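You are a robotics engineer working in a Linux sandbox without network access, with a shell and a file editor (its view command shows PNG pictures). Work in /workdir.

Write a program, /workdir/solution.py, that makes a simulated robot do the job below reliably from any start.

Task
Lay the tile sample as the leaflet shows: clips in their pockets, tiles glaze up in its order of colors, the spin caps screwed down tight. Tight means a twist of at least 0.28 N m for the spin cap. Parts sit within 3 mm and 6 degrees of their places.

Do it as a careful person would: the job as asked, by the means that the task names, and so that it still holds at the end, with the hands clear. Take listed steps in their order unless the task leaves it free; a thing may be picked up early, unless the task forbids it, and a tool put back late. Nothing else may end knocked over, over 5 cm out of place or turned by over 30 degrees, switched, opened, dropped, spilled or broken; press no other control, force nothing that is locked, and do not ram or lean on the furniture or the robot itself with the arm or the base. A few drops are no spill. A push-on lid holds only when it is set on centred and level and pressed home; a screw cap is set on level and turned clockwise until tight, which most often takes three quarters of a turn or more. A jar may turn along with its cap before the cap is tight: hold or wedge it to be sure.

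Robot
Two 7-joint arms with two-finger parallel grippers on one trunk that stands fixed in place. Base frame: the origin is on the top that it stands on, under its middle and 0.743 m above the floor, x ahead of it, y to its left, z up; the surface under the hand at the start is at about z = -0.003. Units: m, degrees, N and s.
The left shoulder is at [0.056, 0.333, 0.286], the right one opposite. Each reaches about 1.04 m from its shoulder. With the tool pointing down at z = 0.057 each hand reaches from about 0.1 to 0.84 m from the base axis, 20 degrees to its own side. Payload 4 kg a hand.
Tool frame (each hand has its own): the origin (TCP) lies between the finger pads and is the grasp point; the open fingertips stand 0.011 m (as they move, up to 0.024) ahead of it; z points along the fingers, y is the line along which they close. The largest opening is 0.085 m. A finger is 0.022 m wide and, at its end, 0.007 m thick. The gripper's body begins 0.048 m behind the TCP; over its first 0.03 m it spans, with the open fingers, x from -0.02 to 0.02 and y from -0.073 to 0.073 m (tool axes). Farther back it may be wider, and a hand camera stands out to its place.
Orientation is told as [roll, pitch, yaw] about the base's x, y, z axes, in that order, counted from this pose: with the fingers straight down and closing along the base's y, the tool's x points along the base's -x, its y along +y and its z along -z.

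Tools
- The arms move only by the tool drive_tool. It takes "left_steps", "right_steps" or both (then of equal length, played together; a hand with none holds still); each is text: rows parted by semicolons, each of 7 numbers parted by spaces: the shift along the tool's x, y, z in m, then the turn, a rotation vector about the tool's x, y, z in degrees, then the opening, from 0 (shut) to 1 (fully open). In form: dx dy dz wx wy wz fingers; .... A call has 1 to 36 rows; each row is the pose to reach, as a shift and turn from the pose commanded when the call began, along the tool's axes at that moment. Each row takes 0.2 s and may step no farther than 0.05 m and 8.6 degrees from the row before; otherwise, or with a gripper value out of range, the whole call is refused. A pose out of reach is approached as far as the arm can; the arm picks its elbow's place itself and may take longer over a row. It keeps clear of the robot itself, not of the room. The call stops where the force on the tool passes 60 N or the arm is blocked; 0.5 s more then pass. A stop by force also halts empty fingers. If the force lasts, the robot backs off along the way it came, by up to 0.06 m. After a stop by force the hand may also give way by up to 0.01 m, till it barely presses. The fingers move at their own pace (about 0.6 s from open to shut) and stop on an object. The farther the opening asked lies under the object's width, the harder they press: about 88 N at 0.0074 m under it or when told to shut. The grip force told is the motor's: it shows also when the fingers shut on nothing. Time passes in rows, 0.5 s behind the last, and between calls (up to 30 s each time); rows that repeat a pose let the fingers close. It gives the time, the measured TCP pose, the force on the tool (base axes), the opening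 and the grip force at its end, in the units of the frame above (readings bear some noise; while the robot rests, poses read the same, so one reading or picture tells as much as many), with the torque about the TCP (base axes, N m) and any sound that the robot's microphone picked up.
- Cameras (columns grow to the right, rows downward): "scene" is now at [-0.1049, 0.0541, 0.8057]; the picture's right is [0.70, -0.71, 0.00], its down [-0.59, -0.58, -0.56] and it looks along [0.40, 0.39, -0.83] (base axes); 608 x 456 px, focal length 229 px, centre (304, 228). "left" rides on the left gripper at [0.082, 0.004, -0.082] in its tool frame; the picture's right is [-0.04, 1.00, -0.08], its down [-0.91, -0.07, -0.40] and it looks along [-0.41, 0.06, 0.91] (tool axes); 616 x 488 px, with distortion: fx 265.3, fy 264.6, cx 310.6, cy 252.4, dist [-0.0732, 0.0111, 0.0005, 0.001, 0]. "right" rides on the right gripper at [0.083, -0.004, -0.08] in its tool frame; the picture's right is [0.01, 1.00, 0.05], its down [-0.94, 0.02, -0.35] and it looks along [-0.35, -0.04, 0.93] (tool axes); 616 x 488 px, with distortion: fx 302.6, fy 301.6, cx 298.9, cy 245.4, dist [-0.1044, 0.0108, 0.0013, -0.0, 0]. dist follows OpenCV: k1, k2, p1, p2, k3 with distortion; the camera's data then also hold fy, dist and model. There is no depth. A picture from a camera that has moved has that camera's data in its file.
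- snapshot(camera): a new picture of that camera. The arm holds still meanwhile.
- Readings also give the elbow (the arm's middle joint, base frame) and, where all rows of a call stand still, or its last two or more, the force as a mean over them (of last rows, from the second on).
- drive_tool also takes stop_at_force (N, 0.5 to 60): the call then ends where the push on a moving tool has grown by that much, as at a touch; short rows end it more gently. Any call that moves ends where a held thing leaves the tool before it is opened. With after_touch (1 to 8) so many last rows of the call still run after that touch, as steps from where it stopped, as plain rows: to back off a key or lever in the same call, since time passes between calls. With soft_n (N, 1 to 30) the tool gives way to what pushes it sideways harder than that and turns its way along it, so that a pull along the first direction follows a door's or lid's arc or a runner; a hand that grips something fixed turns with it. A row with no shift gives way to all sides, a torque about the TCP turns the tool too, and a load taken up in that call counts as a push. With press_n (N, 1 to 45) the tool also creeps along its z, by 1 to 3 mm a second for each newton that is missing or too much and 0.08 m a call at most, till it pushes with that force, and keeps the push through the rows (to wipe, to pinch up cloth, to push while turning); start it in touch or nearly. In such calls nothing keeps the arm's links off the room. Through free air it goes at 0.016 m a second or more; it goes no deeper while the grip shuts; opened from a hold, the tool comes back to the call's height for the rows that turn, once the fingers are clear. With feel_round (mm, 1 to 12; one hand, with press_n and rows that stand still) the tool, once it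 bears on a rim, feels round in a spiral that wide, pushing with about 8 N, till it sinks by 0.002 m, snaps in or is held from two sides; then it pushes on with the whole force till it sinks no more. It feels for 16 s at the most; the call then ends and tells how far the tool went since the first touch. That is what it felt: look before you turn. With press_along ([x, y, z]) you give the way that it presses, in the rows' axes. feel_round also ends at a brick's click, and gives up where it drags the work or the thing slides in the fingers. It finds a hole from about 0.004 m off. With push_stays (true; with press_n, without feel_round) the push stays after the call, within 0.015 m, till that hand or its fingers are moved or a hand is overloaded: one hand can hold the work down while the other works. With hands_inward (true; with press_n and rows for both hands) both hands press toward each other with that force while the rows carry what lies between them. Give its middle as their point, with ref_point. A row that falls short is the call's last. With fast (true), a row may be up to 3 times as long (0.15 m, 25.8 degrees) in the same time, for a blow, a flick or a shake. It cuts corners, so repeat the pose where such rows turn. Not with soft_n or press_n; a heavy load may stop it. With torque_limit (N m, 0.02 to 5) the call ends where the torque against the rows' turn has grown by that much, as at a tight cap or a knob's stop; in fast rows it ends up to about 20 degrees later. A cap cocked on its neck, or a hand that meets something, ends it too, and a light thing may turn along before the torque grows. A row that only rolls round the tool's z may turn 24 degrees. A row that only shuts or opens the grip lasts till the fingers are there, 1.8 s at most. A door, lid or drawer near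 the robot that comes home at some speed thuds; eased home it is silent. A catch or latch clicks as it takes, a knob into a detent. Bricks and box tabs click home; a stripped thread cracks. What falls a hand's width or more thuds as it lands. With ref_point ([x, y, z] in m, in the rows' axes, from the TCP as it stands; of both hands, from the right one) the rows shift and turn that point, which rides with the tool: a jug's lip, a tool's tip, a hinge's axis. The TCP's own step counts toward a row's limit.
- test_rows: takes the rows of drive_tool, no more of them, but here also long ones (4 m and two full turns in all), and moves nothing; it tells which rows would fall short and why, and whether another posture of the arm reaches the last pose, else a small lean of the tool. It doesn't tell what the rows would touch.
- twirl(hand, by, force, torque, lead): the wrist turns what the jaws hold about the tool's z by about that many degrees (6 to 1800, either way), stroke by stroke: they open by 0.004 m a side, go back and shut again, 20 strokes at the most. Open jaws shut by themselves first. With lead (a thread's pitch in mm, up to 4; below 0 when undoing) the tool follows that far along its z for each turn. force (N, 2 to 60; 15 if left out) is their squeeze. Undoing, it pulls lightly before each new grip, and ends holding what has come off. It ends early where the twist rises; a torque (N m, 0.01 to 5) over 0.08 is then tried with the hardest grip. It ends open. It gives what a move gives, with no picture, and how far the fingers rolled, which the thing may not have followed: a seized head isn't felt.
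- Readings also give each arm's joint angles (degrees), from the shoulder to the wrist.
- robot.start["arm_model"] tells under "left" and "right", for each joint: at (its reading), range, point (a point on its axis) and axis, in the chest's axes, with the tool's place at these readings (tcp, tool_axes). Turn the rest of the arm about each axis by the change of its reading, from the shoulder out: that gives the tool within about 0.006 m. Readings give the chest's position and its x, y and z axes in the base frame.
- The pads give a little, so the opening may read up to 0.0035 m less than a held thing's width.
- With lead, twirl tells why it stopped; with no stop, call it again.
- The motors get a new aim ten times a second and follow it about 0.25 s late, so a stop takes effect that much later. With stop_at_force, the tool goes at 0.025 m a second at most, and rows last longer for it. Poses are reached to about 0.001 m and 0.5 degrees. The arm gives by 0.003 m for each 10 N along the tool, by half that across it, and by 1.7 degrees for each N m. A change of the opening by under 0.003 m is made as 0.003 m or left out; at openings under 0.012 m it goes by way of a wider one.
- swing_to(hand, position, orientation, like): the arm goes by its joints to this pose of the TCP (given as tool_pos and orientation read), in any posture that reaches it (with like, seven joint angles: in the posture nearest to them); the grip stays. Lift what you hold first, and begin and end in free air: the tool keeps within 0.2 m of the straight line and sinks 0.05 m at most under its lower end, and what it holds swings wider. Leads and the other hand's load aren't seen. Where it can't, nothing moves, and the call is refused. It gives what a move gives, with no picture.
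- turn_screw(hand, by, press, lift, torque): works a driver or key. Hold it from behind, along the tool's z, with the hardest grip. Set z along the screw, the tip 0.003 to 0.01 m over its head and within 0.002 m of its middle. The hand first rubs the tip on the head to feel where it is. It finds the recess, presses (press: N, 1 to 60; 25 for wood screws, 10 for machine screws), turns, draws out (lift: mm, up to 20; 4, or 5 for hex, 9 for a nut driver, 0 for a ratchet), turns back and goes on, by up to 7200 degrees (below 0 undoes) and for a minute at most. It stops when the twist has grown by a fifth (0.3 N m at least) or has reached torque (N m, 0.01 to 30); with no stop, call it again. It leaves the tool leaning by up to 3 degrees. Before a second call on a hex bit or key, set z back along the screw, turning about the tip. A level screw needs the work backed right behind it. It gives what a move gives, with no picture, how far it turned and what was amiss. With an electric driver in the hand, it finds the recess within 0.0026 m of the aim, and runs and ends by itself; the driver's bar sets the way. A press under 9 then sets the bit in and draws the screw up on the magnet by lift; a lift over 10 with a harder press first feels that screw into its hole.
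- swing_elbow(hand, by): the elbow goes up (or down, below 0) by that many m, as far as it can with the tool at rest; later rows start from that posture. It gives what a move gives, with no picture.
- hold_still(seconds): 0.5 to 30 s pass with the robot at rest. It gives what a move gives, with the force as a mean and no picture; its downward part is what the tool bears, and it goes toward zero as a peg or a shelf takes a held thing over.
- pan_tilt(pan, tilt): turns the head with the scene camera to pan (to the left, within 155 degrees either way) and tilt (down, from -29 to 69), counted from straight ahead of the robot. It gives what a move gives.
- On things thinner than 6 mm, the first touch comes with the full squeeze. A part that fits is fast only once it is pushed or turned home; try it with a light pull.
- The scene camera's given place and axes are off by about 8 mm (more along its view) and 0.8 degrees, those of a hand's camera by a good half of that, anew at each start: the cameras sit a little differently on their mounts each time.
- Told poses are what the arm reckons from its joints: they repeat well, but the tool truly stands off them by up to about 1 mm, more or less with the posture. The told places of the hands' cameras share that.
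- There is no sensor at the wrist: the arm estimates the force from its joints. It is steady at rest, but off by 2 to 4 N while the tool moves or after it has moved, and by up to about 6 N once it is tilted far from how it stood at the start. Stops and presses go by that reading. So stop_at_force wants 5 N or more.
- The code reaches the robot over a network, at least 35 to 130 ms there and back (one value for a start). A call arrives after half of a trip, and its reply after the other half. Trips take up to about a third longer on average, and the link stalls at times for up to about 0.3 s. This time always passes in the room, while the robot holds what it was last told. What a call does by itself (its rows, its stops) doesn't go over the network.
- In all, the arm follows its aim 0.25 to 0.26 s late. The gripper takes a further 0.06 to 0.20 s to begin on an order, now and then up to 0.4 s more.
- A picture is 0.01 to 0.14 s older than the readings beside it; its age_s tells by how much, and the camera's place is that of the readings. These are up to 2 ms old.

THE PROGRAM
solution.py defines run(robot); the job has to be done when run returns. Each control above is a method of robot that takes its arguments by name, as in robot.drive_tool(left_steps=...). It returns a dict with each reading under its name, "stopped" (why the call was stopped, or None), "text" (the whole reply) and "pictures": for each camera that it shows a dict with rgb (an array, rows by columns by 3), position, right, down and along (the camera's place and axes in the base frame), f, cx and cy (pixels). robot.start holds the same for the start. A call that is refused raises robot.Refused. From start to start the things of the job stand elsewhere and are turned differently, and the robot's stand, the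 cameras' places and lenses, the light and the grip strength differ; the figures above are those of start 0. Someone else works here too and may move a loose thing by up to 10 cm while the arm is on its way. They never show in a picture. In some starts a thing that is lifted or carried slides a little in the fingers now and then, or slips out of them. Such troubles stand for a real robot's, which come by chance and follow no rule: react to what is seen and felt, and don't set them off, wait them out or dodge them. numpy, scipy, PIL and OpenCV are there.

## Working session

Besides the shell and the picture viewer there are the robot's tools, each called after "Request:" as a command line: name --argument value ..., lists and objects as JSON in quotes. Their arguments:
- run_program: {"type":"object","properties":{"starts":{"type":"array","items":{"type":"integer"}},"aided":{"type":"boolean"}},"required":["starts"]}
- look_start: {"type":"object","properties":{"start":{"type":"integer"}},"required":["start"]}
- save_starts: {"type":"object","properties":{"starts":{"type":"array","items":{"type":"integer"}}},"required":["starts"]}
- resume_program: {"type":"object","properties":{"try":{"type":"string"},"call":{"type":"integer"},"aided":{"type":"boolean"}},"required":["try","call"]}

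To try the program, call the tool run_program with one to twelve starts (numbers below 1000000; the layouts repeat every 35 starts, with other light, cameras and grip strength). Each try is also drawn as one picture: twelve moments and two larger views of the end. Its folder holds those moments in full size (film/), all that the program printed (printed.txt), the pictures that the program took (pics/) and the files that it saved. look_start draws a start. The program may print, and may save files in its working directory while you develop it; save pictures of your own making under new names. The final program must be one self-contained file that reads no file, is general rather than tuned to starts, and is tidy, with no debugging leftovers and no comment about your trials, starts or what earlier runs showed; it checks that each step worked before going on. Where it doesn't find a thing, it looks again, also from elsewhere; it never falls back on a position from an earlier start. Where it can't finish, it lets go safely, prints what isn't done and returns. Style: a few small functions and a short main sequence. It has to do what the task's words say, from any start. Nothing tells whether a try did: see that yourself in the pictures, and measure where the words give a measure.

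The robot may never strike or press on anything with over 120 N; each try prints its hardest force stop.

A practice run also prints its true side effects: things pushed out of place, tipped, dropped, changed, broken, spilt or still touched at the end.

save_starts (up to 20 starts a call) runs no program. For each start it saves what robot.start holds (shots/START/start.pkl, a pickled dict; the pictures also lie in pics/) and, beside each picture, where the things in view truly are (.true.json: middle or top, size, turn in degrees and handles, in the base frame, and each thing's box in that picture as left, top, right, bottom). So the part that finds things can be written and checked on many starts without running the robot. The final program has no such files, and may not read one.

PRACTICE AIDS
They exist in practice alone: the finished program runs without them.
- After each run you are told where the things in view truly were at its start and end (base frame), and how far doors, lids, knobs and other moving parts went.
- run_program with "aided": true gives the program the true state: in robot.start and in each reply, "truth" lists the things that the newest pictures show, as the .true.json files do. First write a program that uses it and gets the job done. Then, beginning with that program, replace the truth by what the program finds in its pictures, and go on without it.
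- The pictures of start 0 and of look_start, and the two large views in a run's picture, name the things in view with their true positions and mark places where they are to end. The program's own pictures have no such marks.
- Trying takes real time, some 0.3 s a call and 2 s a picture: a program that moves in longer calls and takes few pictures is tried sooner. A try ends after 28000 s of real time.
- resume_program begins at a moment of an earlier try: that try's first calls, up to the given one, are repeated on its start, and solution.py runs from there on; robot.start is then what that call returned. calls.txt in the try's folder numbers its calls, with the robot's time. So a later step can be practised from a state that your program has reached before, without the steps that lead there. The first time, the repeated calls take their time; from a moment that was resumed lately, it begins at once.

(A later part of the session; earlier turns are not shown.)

```bash
cd /workdir && cat src/a_geo.py src/b_models.py src/c_view.py src/d_board.py
```

```text
"""Lay the tile sample: clips into their pockets, tiles in the leaflet's order, spin caps tight.

The left hand does the work. Its camera is calibrated on the board, every part is measured by
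fitting its outline to the pictures, and every step is checked by touch and by sight.
Lengths are in metres, angles in degrees; poses are 4 x 4 matrices in the base frame.
"""
import collections
import contextlib
import functools
import itertools

import cv2
import numpy as np
from numpy.linalg import inv, norm
from scipy import ndimage
from scipy.optimize import linear_sum_assignment, minimize
from scipy.spatial import Delaunay, cKDTree
from scipy.spatial.transform import Rotation

UP = np.array([0.0, 0.0, 1.0])


class Trouble(Exception):
    """A step did not work."""


# ---------------------------------------------------------------- poses and shapes

def pose(position=(0, 0, 0), turn=(0, 0, 0)):
    """The pose made of a position and a rotation vector."""
    matrix = np.eye(4)
    matrix[:3, :3] = cv2.Rodrigues(np.radians(np.array(turn, float)))[0]
    matrix[:3, 3] = position
    return matrix


def turned(yaw):
    return pose(turn=(0, 0, yaw))


def raised(place, height):
    return pose((0, 0, height)) @ place


def apply(place, points):
    return np.asarray(points) @ place[:3, :3].T + place[:3, 3]


def turn_of(place):
    return Rotation.from_matrix(place[:3, :3]).as_rotvec(degrees=True)


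def heading(vector):
    return np.degrees(np.arctan2(vector[1], vector[0]))


def tilt_of(place):
    return np.degrees(np.arccos(np.clip(place[2, 2], -1, 1)))


def wrap(angle, period=360):
    return (angle + period / 2) % period - period / 2


def unit(vectors):
    return vectors / np.maximum(norm(vectors, axis=-1, keepdims=True), 1e-12)


def grid(frame, half_x, half_y, step):
    """Points in the frame's x-y plane, x along the rows and y along the columns."""
    x, y = np.meshgrid(*(np.arange(-round(h / step), round(h / step) + 1) * step for h in (half_x, half_y)), indexing="ij")
    return apply(frame, np.dstack([x, y, 0 * x]))


class Shape:
    """Convex solids, each as planes and corners, and points along the edges. A row of `edges`
    holds a point, the edge's direction and the normals of the two faces that meet there."""

    def __init__(self, solids=(), edges=()):
        self.solids = list(solids)
        self.edges = np.reshape(edges, (-1, 4, 3)).astype(float)

    def __add__(self, other):
        return Shape(self.solids + other.solids, np.vstack([self.edges, other.edges]))

    def at(self, place):
        edges = self.edges @ place[:3, :3].T
        edges[:, 0] += place[:3, 3]
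        back = inv(place)
        return Shape([(planes @ back, apply(place, corners)) for planes, corners in self.solids], edges)

    def scaled(self, scale):
        return Shape([(planes * (1, 1, 1, scale), corners * scale) for planes, corners in self.solids],
                     self.edges * [[scale], [1], [1], [1]])

    def without_lines(self):
        return Shape(self.solids, self.edges[norm(self.edges[:, 2] + self.edges[:, 3], axis=1) > 0.1])

    def corners(self):
        return np.vstack([corners for _, corners in self.solids])

    def distance(self, points):
        """About how far each point lies outside the shape."""
        gaps = [(points @ planes[:, :3].T + planes[:, 3]).max(-1) for planes, _ in self.solids]
        return np.min(gaps, axis=0) if gaps else np.ones(points.shape[:-1])

    def hides(self, eye, points, margin):
        """Which points the shape, grown by the margin, hides from the eye."""
        hidden = np.zeros(len(points), bool)
        for planes, _ in self.solids:
            rate = (eye - points) @ planes[:, :3].T + 1e-12
            cut = (margin - points @ planes[:, :3].T - planes[:, 3]) / rate
            hidden |= np.where(rate < 0, cut, 0).max(1) < np.where(rate > 0, cut, 1).min(1)
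        return hidden


def edge(start, end, face, other_face, spacing):
    count = max(1, int(norm(end - start) / spacing))
    return [[start + (end - start) * (k + 0.5) / count, unit(end - start), face, other_face]
            for k in range(count)]


def prism(outline, low, high, spacing=0.003):
    """An upright prism over a counter-clockwise convex outline."""
    foot = np.column_stack([outline, np.full(len(outline), low)])
    rise = (high - low) * UP
    sides = unit(np.cross(np.roll(foot, -1, 0) - foot, UP))
    edges = []
    for a, b, side, last in zip(foot, np.roll(foot, -1, 0), sides, np.roll(sides, 1, 0)):
        edges += edge(a + rise, b + rise, UP, side, spacing) + edge(a, b, -UP, side, spacing)
        edges += edge(a, a + rise, last, side, spacing) if high - low > 2 * spacing else []
    planes = np.vstack([np.column_stack([sides, -(sides * foot).sum(1)]), [0, 0, 1, -high], [0, 0, -1, low]])
    return Shape([(planes, np.vstack([foot, foot + rise]))], edges)


def box(half_x, half_y, low, high, middle=(0, 0), spacing=0.003):
    return prism(np.array([(1, 1), (-1, 1), (-1, -1), (1, -1)]) * (half_x, half_y) + middle, low, high, spacing)


def cylinder(radius, low, high, sides=24, spacing=0.003):
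    angles = np.arange(sides) * 2 * np.pi / sides
    return prism(radius * np.column_stack([np.cos(angles), np.sin(angles)]), low, high, spacing)


def rim(shape, facing=1):
    """The top edges of a prism alone: as they are (1), as those of a hole (-1), or as lines that always show (0)."""
    edges = shape.edges[shape.edges[:, 2, 2] > 0.5].copy()
    edges[:, 3] = edges[:, 3] * facing if facing else -UP
    return Shape([], edges)


# ---------------------------------------------------------------- the kit at its nominal size, and the robot

PITCH, RAIL_TOP, POCKET_DEPTH, BOARD_HEIGHT = 0.0537, 0.0036, 0.0022, 0.0147
TILE_TOP, BLADE_TOP, CAP_TOP, LEAD = 0.010, 0.0455, 0.026, 0.0036
TIGHT = 0.28 + 0.12  # N m, with a margin for the reading
STROKE = 2 * 45  # whole ribs of the cap, so that a new grip does not turn it
POCKETS = [(PITCH, 0.04), (0, -0.04), (-PITCH, 0.04)]
SLOTS = [(k * PITCH, 0) for k in (1.5, 0.5, -0.5, -1.5)]
FRAME, BED = box(0.1222, 0.0918, -1, RAIL_TOP, spacing=0.008), box(0.1064, 0.076, -1, RAIL_TOP, spacing=0.008)
HOLLOWS = sum((box(0.0164, 0.0144, -0.01, 0, middle, 0.005) for middle in POCKETS), Shape())
BOARD_LINES = rim(FRAME) + rim(BED, -1) + rim(HOLLOWS, -1) + rim(HOLLOWS.at(pose(-POCKET_DEPTH * UP)))
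BOARD = box(0.1222, 0.0918, -BOARD_HEIGHT, RAIL_TOP, spacing=1)
GLAZE = rim(box(0.0746, 0.0246, 0, 0.0097, spacing=0.005), 0)
ENDS = Shape([], GLAZE.edges[abs(GLAZE.edges[:, 1, 1]) > 0.5])
SHAPES = {
    "clip": box(0.014, 0.016, 0.0023, 0.0024) + box(0.0055, 0.00125, 0.0024, BLADE_TOP),
    "tile": Shape(box(0.075, 0.025, 0, 0.0097).solids) + GLAZE + ENDS + ENDS,
    "cap": cylinder(0.02, 0, 0.0024) + cylinder(0.0128, 0.006, CAP_TOP) + rim(cylinder(0.007, 0, CAP_TOP), 0),
}
HUES = {"clip": (53, 18), "cap": (0, 15)}
GLAZES = {"green": (128, 0.35, 1.0), "white": (0, 0, 1.8), "orange": (21, 0.74, 1.5), "blue": (221, 0.53, 1.2)}

MAST = cylinder(0.05, -0.02, 0.055, 8, 1) + box(0.088, 0.026, 0.075, 0.11, (-0.012, 0), 1) + box(0.03, 0.02, 0, 0.4, (-0.012, 0), 1)
BASES = sum((cylinder(0.047, -0.02, 0.33, 8, 1).at(pose((0.06, y, 0))) for y in (0.33, -0.33)), MAST)
SHOULDER = np.array([0.06, 0.33, 0.286])
WRIST = np.array([0, 0, -0.3095])
DOWN = pose(turn=(180, 0, 0))
BACK = pose(-0.07 * UP)


def fingertip(width):
    """How far the fingertips stand ahead of the TCP."""
    return np.interp(width, [0, 0.025, 0.05, 0.07, 0.085], [0.024, 0.0238, 0.0208, 0.0162, 0.011])


def fingers(width, spacing=1):
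    tip = fingertip(width)
    shape = box(0.025, 0.07, -0.1, -0.056, spacing=spacing)
    for side in (-1, 1):
        shape += box(0.011, 0.004, tip - 0.038, tip, (0, side * (width / 2 + 0.0036)), spacing)
        shape += box(0.02, 0.016, -0.06, tip - 0.025, (0, side * (width / 2 + 0.017)), spacing)
    return shape


@functools.cache
def hand_points(width):
    """Points over the hand's surface in the tool frame, with its wrist and camera."""
    tip = fingertip(width)
    shape = cylinder(0.047, -0.34, -0.08, 14, 0.015) + box(0.022, 0.066 + width / 10, -0.11, -0.046, spacing=0.01)
    shape += box(0.022, 0.022, -0.115, -0.07, (0.087, 0), 0.01) + box(0.018, 0.048, -0.18, -0.135, (0.058, 0), 0.01)
    for side in (-1, 1):
        shape += box(0.011, 0.0038, tip - 0.038, tip, (0, side * (width / 2 + 0.0038)), 0.0035)
        shape += box(0.021, 0.018, -0.05, tip - 0.036, (0, side * (width / 2 + 0.02)), 0.006)
    return np.vstack([shape.edges[:, 0], shape.corners()])


# ---------------------------------------------------------------- pictures and outline fitting

class View:
    """A picture with its camera. `cover` is the shape of the fingers in front of it."""

    def __init__(self, picture, mount=np.eye(4), cover=Shape()):
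        self.rgb = cv2.GaussianBlur(np.asarray(picture["rgb"], np.float32), (0, 0), 0.7)
        axes = np.column_stack([picture[key] for key in ("right", "down", "along")])
        self.told = pose(picture["position"], Rotation.from_matrix(axes).as_rotvec(degrees=True))
        self.camera = self.told @ mount
        self.cover = cover + BASES
        self.focal = np.array([picture["f"], picture.get("fy", picture["f"])])
        self.centre = np.array([picture["cx"], picture["cy"]]) - 0.5
        self.lens = np.array(picture.get("dist", np.zeros(5)), float)
        self.clear = np.float32(~self.silhouette(self.cover, 6))

    @property
    def eye(self):
        return self.camera[:3, 3]

    def project(self, points):
        local = (points - self.eye) @ self.camera[:3, :3]
        x, y = np.moveaxis(local[..., :2] / np.maximum(local[..., 2:], 1e-3), -1, 0).clip(-2.5, 2.5)
        k1, k2, p1, p2, k3 = self.lens
        r = np.minimum(x * x + y * y, 3.5)
        gain = 1 + r * (k1 + r * (k2 + r * k3)) + 2 * (p1 * y + p2 * x)
        return np.stack([x * gain + p2 * r, y * gain + p1 * r], -1) * self.focal + self.centre

    def rays(self, pixels):
        plain = cv2.undistortPoints(((pixels - self.centre) / self.focal).reshape(-1, 1, 2), np.eye(3), self.lens)
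        return np.insert(plain.reshape(pixels.shape), 2, 1, axis=-1) @ self.camera[:3, :3].T

    def holds(self, pixels, border=4):
        return ((pixels >= border) & (pixels < np.array(self.rgb.shape[1::-1]) - 1 - border)).all(-1)

    def sample(self, pixels, image=None):
        """The picture's values at a two-dimensional array of pixels."""
        image = self.rgb if image is None else image
        return cv2.remap(image, pixels.astype(np.float32), None, cv2.INTER_LINEAR, borderMode=cv2.BORDER_REPLICATE)

    def colours(self, points, image=None):
        """The picture's values at a grid of points; NaN where it does not show them."""
        pixels = self.project(points)
        values = self.sample(pixels, image)
        values[~self.holds(pixels) | (self.sample(pixels, self.clear) < 1)] = np.nan
        return values

    def silhouette(self, shape, grow=0):
        mask = np.zeros(self.rgb.shape[:2], np.uint8)
        for _, corners in shape.solids:
            points = np.linspace(*np.split(corners, 2), 12).reshape(-1, 3)
            points = points[unit(points - self.eye) @ self.camera[:3, 2] > 0.4]
            if len(points):
                cv2.fillConvexPoly(mask, cv2.convexHull(np.int32(self.project(points) * 16)), 1, shift=4)
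        return cv2.dilate(mask, np.ones((2 * grow + 1, 2 * grow + 1))) > 0


def outline(view, shape, place, others):
    """The edge points that show against their background: in the shape's frame, as pixels, and their normals."""
    solid = shape.at(place)
    points, along, face, other_face = np.moveaxis(solid.edges, 1, 0)
    sight = unit(view.eye - points)
    keep = np.flatnonzero(((sight * face).sum(1) * (sight * other_face).sum(1) < 0) & view.holds(view.project(points)))
    behind = points - 0.1 * sight * (norm(face + other_face, axis=1, keepdims=True) > 0.1)
    keep = keep[~solid.hides(view.eye, behind[keep], -1e-4) & ~view.cover.hides(view.eye, points[keep], 0.0015)
                & ~others.hides(view.eye, points[keep], 0.001)]
    pixels = view.project(points[keep])
    normals = unit(view.project(points[keep] + 1e-4 * along[keep]) - pixels)[:, ::-1] * (1, -1)
    outward = view.project(points[keep] + 1e-4 * (face + other_face)[keep]) - pixels
    return shape.edges[keep, 0], pixels, normals * np.where((outward * normals).sum(1) < 0, -1, 1)[:, None]


def match_edges(view, shape, place, others, reach):
    """Shift the whole outline onto the picture's edges, then find the step in colour next to each of its
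    points. Gives points, pixels, normals and weights."""
    points, pixels, normals = outline(view, shape, place, others)
    if len(points) == 0:
        return points, pixels, normals, np.zeros(0)
    offsets = np.arange(-reach - 1, reach + 1.1, 0.25)
    profile = view.sample(pixels[:, None] + offsets[:, None] * normals[:, None])
    slope = 4 * ndimage.gaussian_filter1d(profile, 2, axis=1, order=1, mode="nearest")
    sharp = norm(slope - 0.6 * slope.mean(-1, keepdims=True), axis=-1)
    peak = (sharp[:, 1:-1] > sharp[:, :-2]) & (sharp[:, 1:-1] >= sharp[:, 2:])
    shifts = grid(np.eye(4), reach, reach, reach / 8)[..., :2].reshape(-1, 2)
    moves = normals @ shifts[norm(shifts, axis=1) <= reach].T
    support = np.take_along_axis(np.minimum(sharp, 12), np.int32(4 * (moves - offsets[0]) + 0.5), 1)
    common = moves[:, (support * (1 - 0.25 * (moves / reach) ** 2)).sum(0).argmax(), None]
    best = (peak * sharp[:, 1:-1] * np.exp(-((offsets[1:-1] - common) / (1 + reach / 3)) ** 2)).argmax(1) + 1
    before, here, after = (sharp[np.arange(len(best)), best + k] for k in (-1, 0, 1))
    found = offsets[best] + np.clip(0.125 * (after - before) / np.maximum(2 * here - before - after, 1e-6), -0.2, 0.2)
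    return points, pixels + found[:, None] * normals, normals, np.clip(here / 5 - 0.4, 0, 1)


def misfit(view, matches, place):
    points, pixels, normals, weights = matches
    return ((view.project(apply(place, points)) - pixels) * normals).sum(1) * weights


def fit(views, shape, place, freedom, others=Shape(), reaches=(8, 5, 3, 2)):
    """Refine a pose until the shape's outline lies on the pictures' edges. `freedom` tells how far it is
    expected to be off along and about its own axes. Gives the pose and the share of the outline that fits."""
    def moved(step):
        return place @ pose(*np.split(step * freedom, 2))

    def errors(step):
        return np.concatenate([misfit(view, match, moved(step)) for view, match in zip(views, matches)])

    step = np.zeros(6)
    for reach in reaches:
        matches = [match_edges(view, shape, moved(step), others, reach) for view in views]
        step = robust_solve(errors, step, reach / 4)
    return moved(step), share_fitted(errors(step), matches)


def share_fitted(errors, matches):
    weights = np.concatenate([match[3] for match in matches])
    return ((abs(errors) < 1.3 * weights) & (weights > 0.3)).sum() / max(len(weights), 12)


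def robust_solve(errors, step, tolerance):
    """Least squares that ignores errors far over the tolerance and holds each unknown loosely near zero."""
    for _ in range(2):
        error = errors(step)
        slope = np.column_stack([(errors(step + 1e-3 * axis) - error) * 1e3 for axis in np.eye(len(step))])
        change = np.zeros(len(step))
        for _ in range(4):
            weighted = slope.T / (1 + ((error + slope @ change) / tolerance) ** 2)
            change = -np.linalg.solve(weighted @ slope + np.eye(len(step)), weighted @ error + step)
        step = step + change
    return step


# ---------------------------------------------------------------- the board and the leaflet

def middle_value(stack, share=0.5):
    """The quantile over the first axis, leaving out NaN."""
    count = np.isfinite(stack).sum(0, keepdims=True)
    return np.take_along_axis(np.sort(stack, 0), np.int32(np.maximum(count - 1, 0) * share), 0)[0]


def unlikeness(colour):
    """How far a colour, taken relative to the table's, lies from each of the glazes."""
    hue, saturation, value = np.vstack([cv2.cvtColor(np.float32([[colour]]), cv2.COLOR_RGB2HSV)[0], *GLAZES.values()]).T
    tint, light = saturation * np.exp(1j * np.radians(hue)), 0.4 * np.log(value + 0.01)
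    return np.nan_to_num(np.hypot(abs(tint[1:] - tint[0]), light[1:] - light[0]), nan=1)


def find_board(views):
    """Match the pattern of the wooden rails and pockets. Gives the score, the pose and the scale."""
    step = 0.004
    points = grid(pose((0.35, 0.2, 0.012)), 0.45, 0.8, step)
    colour = np.log(np.nan_to_num(middle_value([view.colours(points) for view in views])) + 10)
    wood = np.minimum(cv2.morphologyEx(1.5 * colour[..., 0] - colour[..., 2], cv2.MORPH_TOPHAT, np.ones((11, 11))), 0.4)
    wood[::2] += 0.01
    found = []
    for yaw, scale in itertools.product(range(-24, 25, 2), np.arange(0.88, 1.13, 0.03)):
        local = grid(pose(-0.005 * UP, -yaw * UP), 0.17, 0.17, step) / scale
        frame, bed, hollows = (np.clip(0.5 - shape.distance(local) / step, 0, 1) for shape in (FRAME, BED, HOLLOWS))
        score = cv2.matchTemplate(wood, np.float32(frame - bed + hollows), cv2.TM_CCOEFF_NORMED,
                                  mask=np.float32(FRAME.distance(local) < 0.01))
        at = np.add(np.unravel_index(score.argmax(), score.shape), len(local) // 2)
        found.append((score.max(), pose(points[tuple(at)], yaw * UP), scale))
    return max(found, key=lambda entry: entry[0])


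def calibrate(views, board, scale, mount, height_doubt):
    """Solve for the board's pose, the kit's scale and how the camera truly sits, all at once.
    Gives them with the share of the board's lines that fit."""
    freedom = np.array([0.01, 0.01, height_doubt, 0.05, 0.05, 2] + [0.005] * 3 + [0.5] * 3 + [0.03])

    def unpack(step):
        shift, turn, slip, twist, growth = np.split(step * freedom, [3, 6, 9, 12])
        for view in views:
            view.camera = view.told @ mount @ pose(slip, twist)
        return board @ pose(shift, turn), scale + growth[0], mount @ pose(slip, twist)

    def errors(step):
        place, size, _ = unpack(step)
        stretched = place @ np.diag([size / matched_size] * 3 + [1])
        return np.concatenate([misfit(view, match, stretched) for view, match in zip(views, matches)])

    step = np.zeros(13)
    for reach in (14, 10, 6, 4, 3, 2, 2):
        matched_place, matched_size, _ = unpack(step)
        matches = [match_edges(view, BOARD_LINES.scaled(matched_size), matched_place, Shape(), reach) for view in views]
        step = robust_solve(errors, step, reach / 4)
    return *unpack(step), share_fitted(errors(step), matches)


def find_sheet(views, board, table):
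    """The leaning plane behind the board in which the pictures agree on the print.
    Its x runs down the sheet, its y to the reader's right, and its origin is on the table."""
    def plane(distance, yaw, lean):
        foot = apply(board, (distance / 100, 0, table - board[2, 3]))
        return pose(foot) @ turned(heading(board[:, 0]) + 180 + 3 * yaw) @ pose(turn=(0, 60 + 3 * lean, 0))

    def discord(numbers, step):
        points = grid(plane(*numbers) @ pose((-0.11, 0, 0)), 0.1, 0.15, step)
        greys = [np.log(view.colours(points).sum(-1) + 60) for view in views]
        prints = np.array([cv2.GaussianBlur(grey, (3, 3), 1) - cv2.GaussianBlur(grey, (9, 9), 4) for grey in greys]).clip(-0.2, 0.2)
        power = np.nansum(prints ** 2, 0)
        return (power - np.nansum(prints, 0) ** 2).sum() / ((power * (np.isfinite(prints).sum(0) - 1)).sum() + 1)

    best = min(itertools.product(np.arange(12, 32, 0.8), range(-4, 5), [0]), key=lambda n: discord(n, 0.008))
    best = minimize(discord, best, (0.003,), "Nelder-Mead",
                    options=dict(initial_simplex=best + 0.5 * np.eye(4, 3), xatol=0.02, fatol=0.001))
    return plane(*best.x)


def read_leaflet(views, sheet):
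    """The space that the leaflet takes up, and the tile colours in its plan from above, far to near."""
    step = 0.0015
    points = grid(sheet @ pose((-0.1, 0, 0)), 0.1, 0.45, step)
    page = np.nan_to_num(middle_value([view.colours(points) for view in views], 0.7))
    light = np.log(page.min(-1) + 20)
    ink = ndimage.binary_fill_holes(cv2.morphologyEx(light, cv2.MORPH_BLACKHAT, np.ones((1, 91))) > 0.4)
    _, _, blobs, _ = cv2.connectedComponentsWithStats(np.uint8(ndimage.binary_opening(ink, np.ones((17, 17)))))
    plans = [(x, y, w, h) for x, y, w, h, area in blobs[1:] if area > 0.9 * w * h and 35 < w < 85 and 1.2 < h / w < 1.5]
    if len(plans) != 1:
        raise Trouble("the leaflet's plan cannot be read")
    x, y, w, h = plans[0]
    rows = [round(y + h * (0.5 - slot / 0.2444)) for slot, _ in SLOTS]
    paper = np.median(page[y:y + h, x + w + 3:x + w + 12], (0, 1))
    stripes = [np.median(page[row - 2:row + 3, x + w // 7:x + w - w // 7], (0, 1)) for row in rows]
    _, order = linear_sum_assignment([unlikeness(2 * stripe / paper) for stripe in stripes])
    rise = ndimage.gaussian_filter1d(np.quantile(light[30:-6], 0.8, axis=0), 2, order=1)
    across = (np.arange(len(rise)) - x) / w
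    left, right = (rise * (abs(across + 3.8) < 0.35)).argmax(), (rise * (abs(across - 1.6) < 0.2)).argmin()
    width = (right - left) * step
    section = np.array([(0, 0), (-0.73, 0), (-0.23, -0.41)]) * width
    stand = prism(section, -width / 2, width / 2, 1).at(sheet @ pose((0, (left + right) * step / 2 - 0.45, 0), (90, 0, 0)))
    return stand, [list(GLAZES)[k] for k in order]
```

```bash
cd /workdir && for s in 0 37 30; do echo "== $s"; grep -E "turn|stopped|PLAN reach|TROUBLE" runs/031_start$s/log.txt | cut -c1-130 | head -50; done
```

```text
== 0
PLAN reach cap final 0 0.1 w 0.0293 pitch 0 [31.3 307.4 56.6 -41.4 0.0 0.0] 804.3 real 887
  turn 15 1.2 0.56 (-0.04, 0.0299) [1.9, 2.4, 2.0] [-0.0 0.0 -0.1 -0.2 0.1 -43.7]
PLAN reach cap final 0 0.6 w 0.0293 pitch 15 [6.6 289.6 58.6 -31.8 7.9 12.8] 1043.8 real 1110
  turn 90 14.9 0.15 (-0.2, 0.0299) [0.4, 1.3, 4.3] [-0.2 -0.2 13.4 -0.1 0.1 -90.2]
  turn 15 2.7 0.16 (0.03, 0.0299) [1.2, 1.7, 1.3] [-0.1 -0.8 0.9 -0.4 0.2 -90.1]
   stopped
   stopped
   stopped
   stopped
   stopped
   stopped
   stopped
   stopped
   stopped
   stopped
   stopped
   stopped
   stopped
   stopped
   stopped
   stopped
   stopped
   stopped
   stopped
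   stopped
   stopped
   stopped
   stopped
   stopped
   stopped
   stopped
   stopped
   stopped
   stopped
   stopped
   stopped
   stopped
   stopped
   stopped
   stopped
   stopped
   stopped
   stopped
   stopped
   stopped
   stopped
   stopped
   stopped
  turn 15 0.8 0.15 (-0.47, 0.0287) [0.6, 2.6, 0.1] [-1.7 0.2 1.2 -0.4 1.2 -7.3]
   stopped
== 37
   ! stopped in row 6 (left hand): the held thing left the tool; the commanded pose is now the measured one 
TROUBLE stopped in row 6 (left hand): the held thing left the tool; the commanded pose is now the measured one 367.9
   ! stopped in row 5 (left hand): it sank and bears again, or is held from two sides; the commanded pose is now the measured one 
TROUBLE the clip does not sink into its pocket 525.4
PLAN reach cap final 0 0.1 w 0.0254 pitch 0 [-39.1 458.9 52.1 -41.2 0.0 -0.0] 1081.5 real 1238
  turn 15 1.5 0.35 (0.12, 0.0256) [-1.7, -0.3, 4.6] [-0.1 -0.7 0.6 -0.2 -0.4 -88.1]
  turn 15 0.6 0.4 (0.08, 0.0256) [-0.2, 0.8, 0.4] [0.2 0.0 0.6 -0.3 -0.0 -19.1]
PLAN reach cap final 0 0.1 w 0.0254 pitch 0 [-50.2 467.6 52.1 -45.1 0.0 -0.0] 1331.1 real 1482
  turn 15 1.5 0.32 (0.1, 0.0256) [-1.4, 0.1, 1.0] [-0.2 -0.1 0.7 0.1 -0.0 -59.2]
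  turn 5 1.5 0.24 (0.04, 0.0256) [-1.8, 0.2, 0.4] [-0.2 -0.2 0.6 0.0 -0.1 -64.1]
  turn 8 1.5 0.19 (0.06, 0.026) [-1.9, -0.4, 0.8] [-0.2 -0.1 0.4 0.0 -0.1 -72.6]
  turn 6 1.5 0.27 (0.1, 0.0256) [-0.7, 0.3, 4.6] [-0.3 -0.1 0.5 0.2 -0.1 -89.2]
  turn 6 0.7 0.16 (0.03, 0.026) [-1.3, 0.9, 0.6] [0.4 0.1 0.5 0.1 -0.2 -5.8]
  turn 12 0.7 0.27 (0.1, 0.026) [0.2, 0.3, 0.0] [0.3 -0.0 0.6 0.0 0.2 -17.6]
  turn 7 0.7 0.52 (0.11, 0.0248) [-0.2, -1.2, -0.1] [0.4 -0.2 0.5 0.0 0.1 -24.0]
PLAN reach cap final 0 0.1 w 0.0254 pitch 0 [-47.5 379.8 52.1 -47.7 0.0 -0.0] 1583.8 real 1737
  turn 15 1.9 0.31 (0.12, 0.026) [-0.4, 0.6, 2.9] [-0.1 -0.2 1.2 -0.4 -0.4 -59.6]
  turn 5 1.9 0.22 (0.26, 0.026) [-0.5, -0.5, 2.8] [0.1 -0.2 1.1 -0.1 -0.1 -64.6]
  turn 15 1.9 0.44 (-0.03, 0.0256) [-1.0, -0.4, 3.6] [-0.2 0.3 0.5 -0.2 -0.5 -88.2]
== 30
   ! stopped in row 7 (left hand): the held thing left the tool; the commanded pose is now the measured one 
TROUBLE stopped in row 7 (left hand): the held thing left the tool; the commanded pose is now the measured one 314.2
PLAN reach cap final 0 0.1 w 0.0259 pitch 0 [19.2 348.7 53.2 -52.2 -0.0 -0.0] 961.3 real 1091
  turn 15 0.0 0.19 (0.01, 0.0265) [0.5, -1.0, 0.9] [0.1 0.4 -2.6 0.4 -0.2 -44.3]
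  turn 10 0.0 0.39 (-0.12, 0.0265) [-0.5, -2.7, -1.1] [0.1 0.3 -2.5 0.4 -0.2 -54.4]
  turn 5 0.0 0.63 (-0.13, 0.0265) [0.3, -0.8, -0.4] [0.1 0.2 -2.6 0.3 -0.2 -59.5]
PLAN reach cap final 0 0.1 w 0.0259 pitch 5 [5.0 299.0 54.1 -38.0 3.1 3.9] 1219.0 real 1331
  turn 90 6.3 0.23 (-0.04, 0.0265) [0.5, -1.3, 1.1] [-0.5 0.1 5.1 0.2 0.0 -90.2]
  turn 15 1.3 0.12 (-0.1, 0.0256) [0.8, -1.9, 0.7] [-0.5 0.6 -0.3 -0.4 -0.0 -60.2]
  turn 15 0.4 0.52 (-0.06, 0.0265) [-0.7, -0.2, 3.0] [-0.7 0.8 -0.4 -0.3 0.0 -44.4]
PLAN reach cap final 0 0.3 w 0.0259 pitch 5 [23.7 277.4 54.1 -41.7 3.3 3.7] 1493.0 real 1620
  turn 90 9.2 0.14 (-0.09, 0.0265) [-0.5, -0.8, 0.0] [-0.4 0.3 8.0 0.2 0.2 -89.7]
  turn 15 1.6 0.13 (-0.16, 0.026) [-0.3, -1.5, 0.0] [-0.2 0.8 0.9 0.3 -0.1 -29.8]
  turn 15 0.7 0.21 (-0.11, 0.0265) [-2.9, 1.7, 2.9] [-0.0 0.3 -0.1 0.2 -0.2 -43.9]
   stopped
   stopped
   stopped
   stopped
   stopped
   stopped
   stopped
   stopped
   stopped
   stopped
   stopped
   stopped
   stopped
   stopped
   stopped
   stopped
   stopped
   stopped
   stopped
   stopped
   stopped
   stopped
   stopped
   stopped
   stopped
   stopped
   stopped
   stopped
   stopped
   stopped
   stopped
   stopped
   stopped
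   stopped
   stopped
   stopped
```

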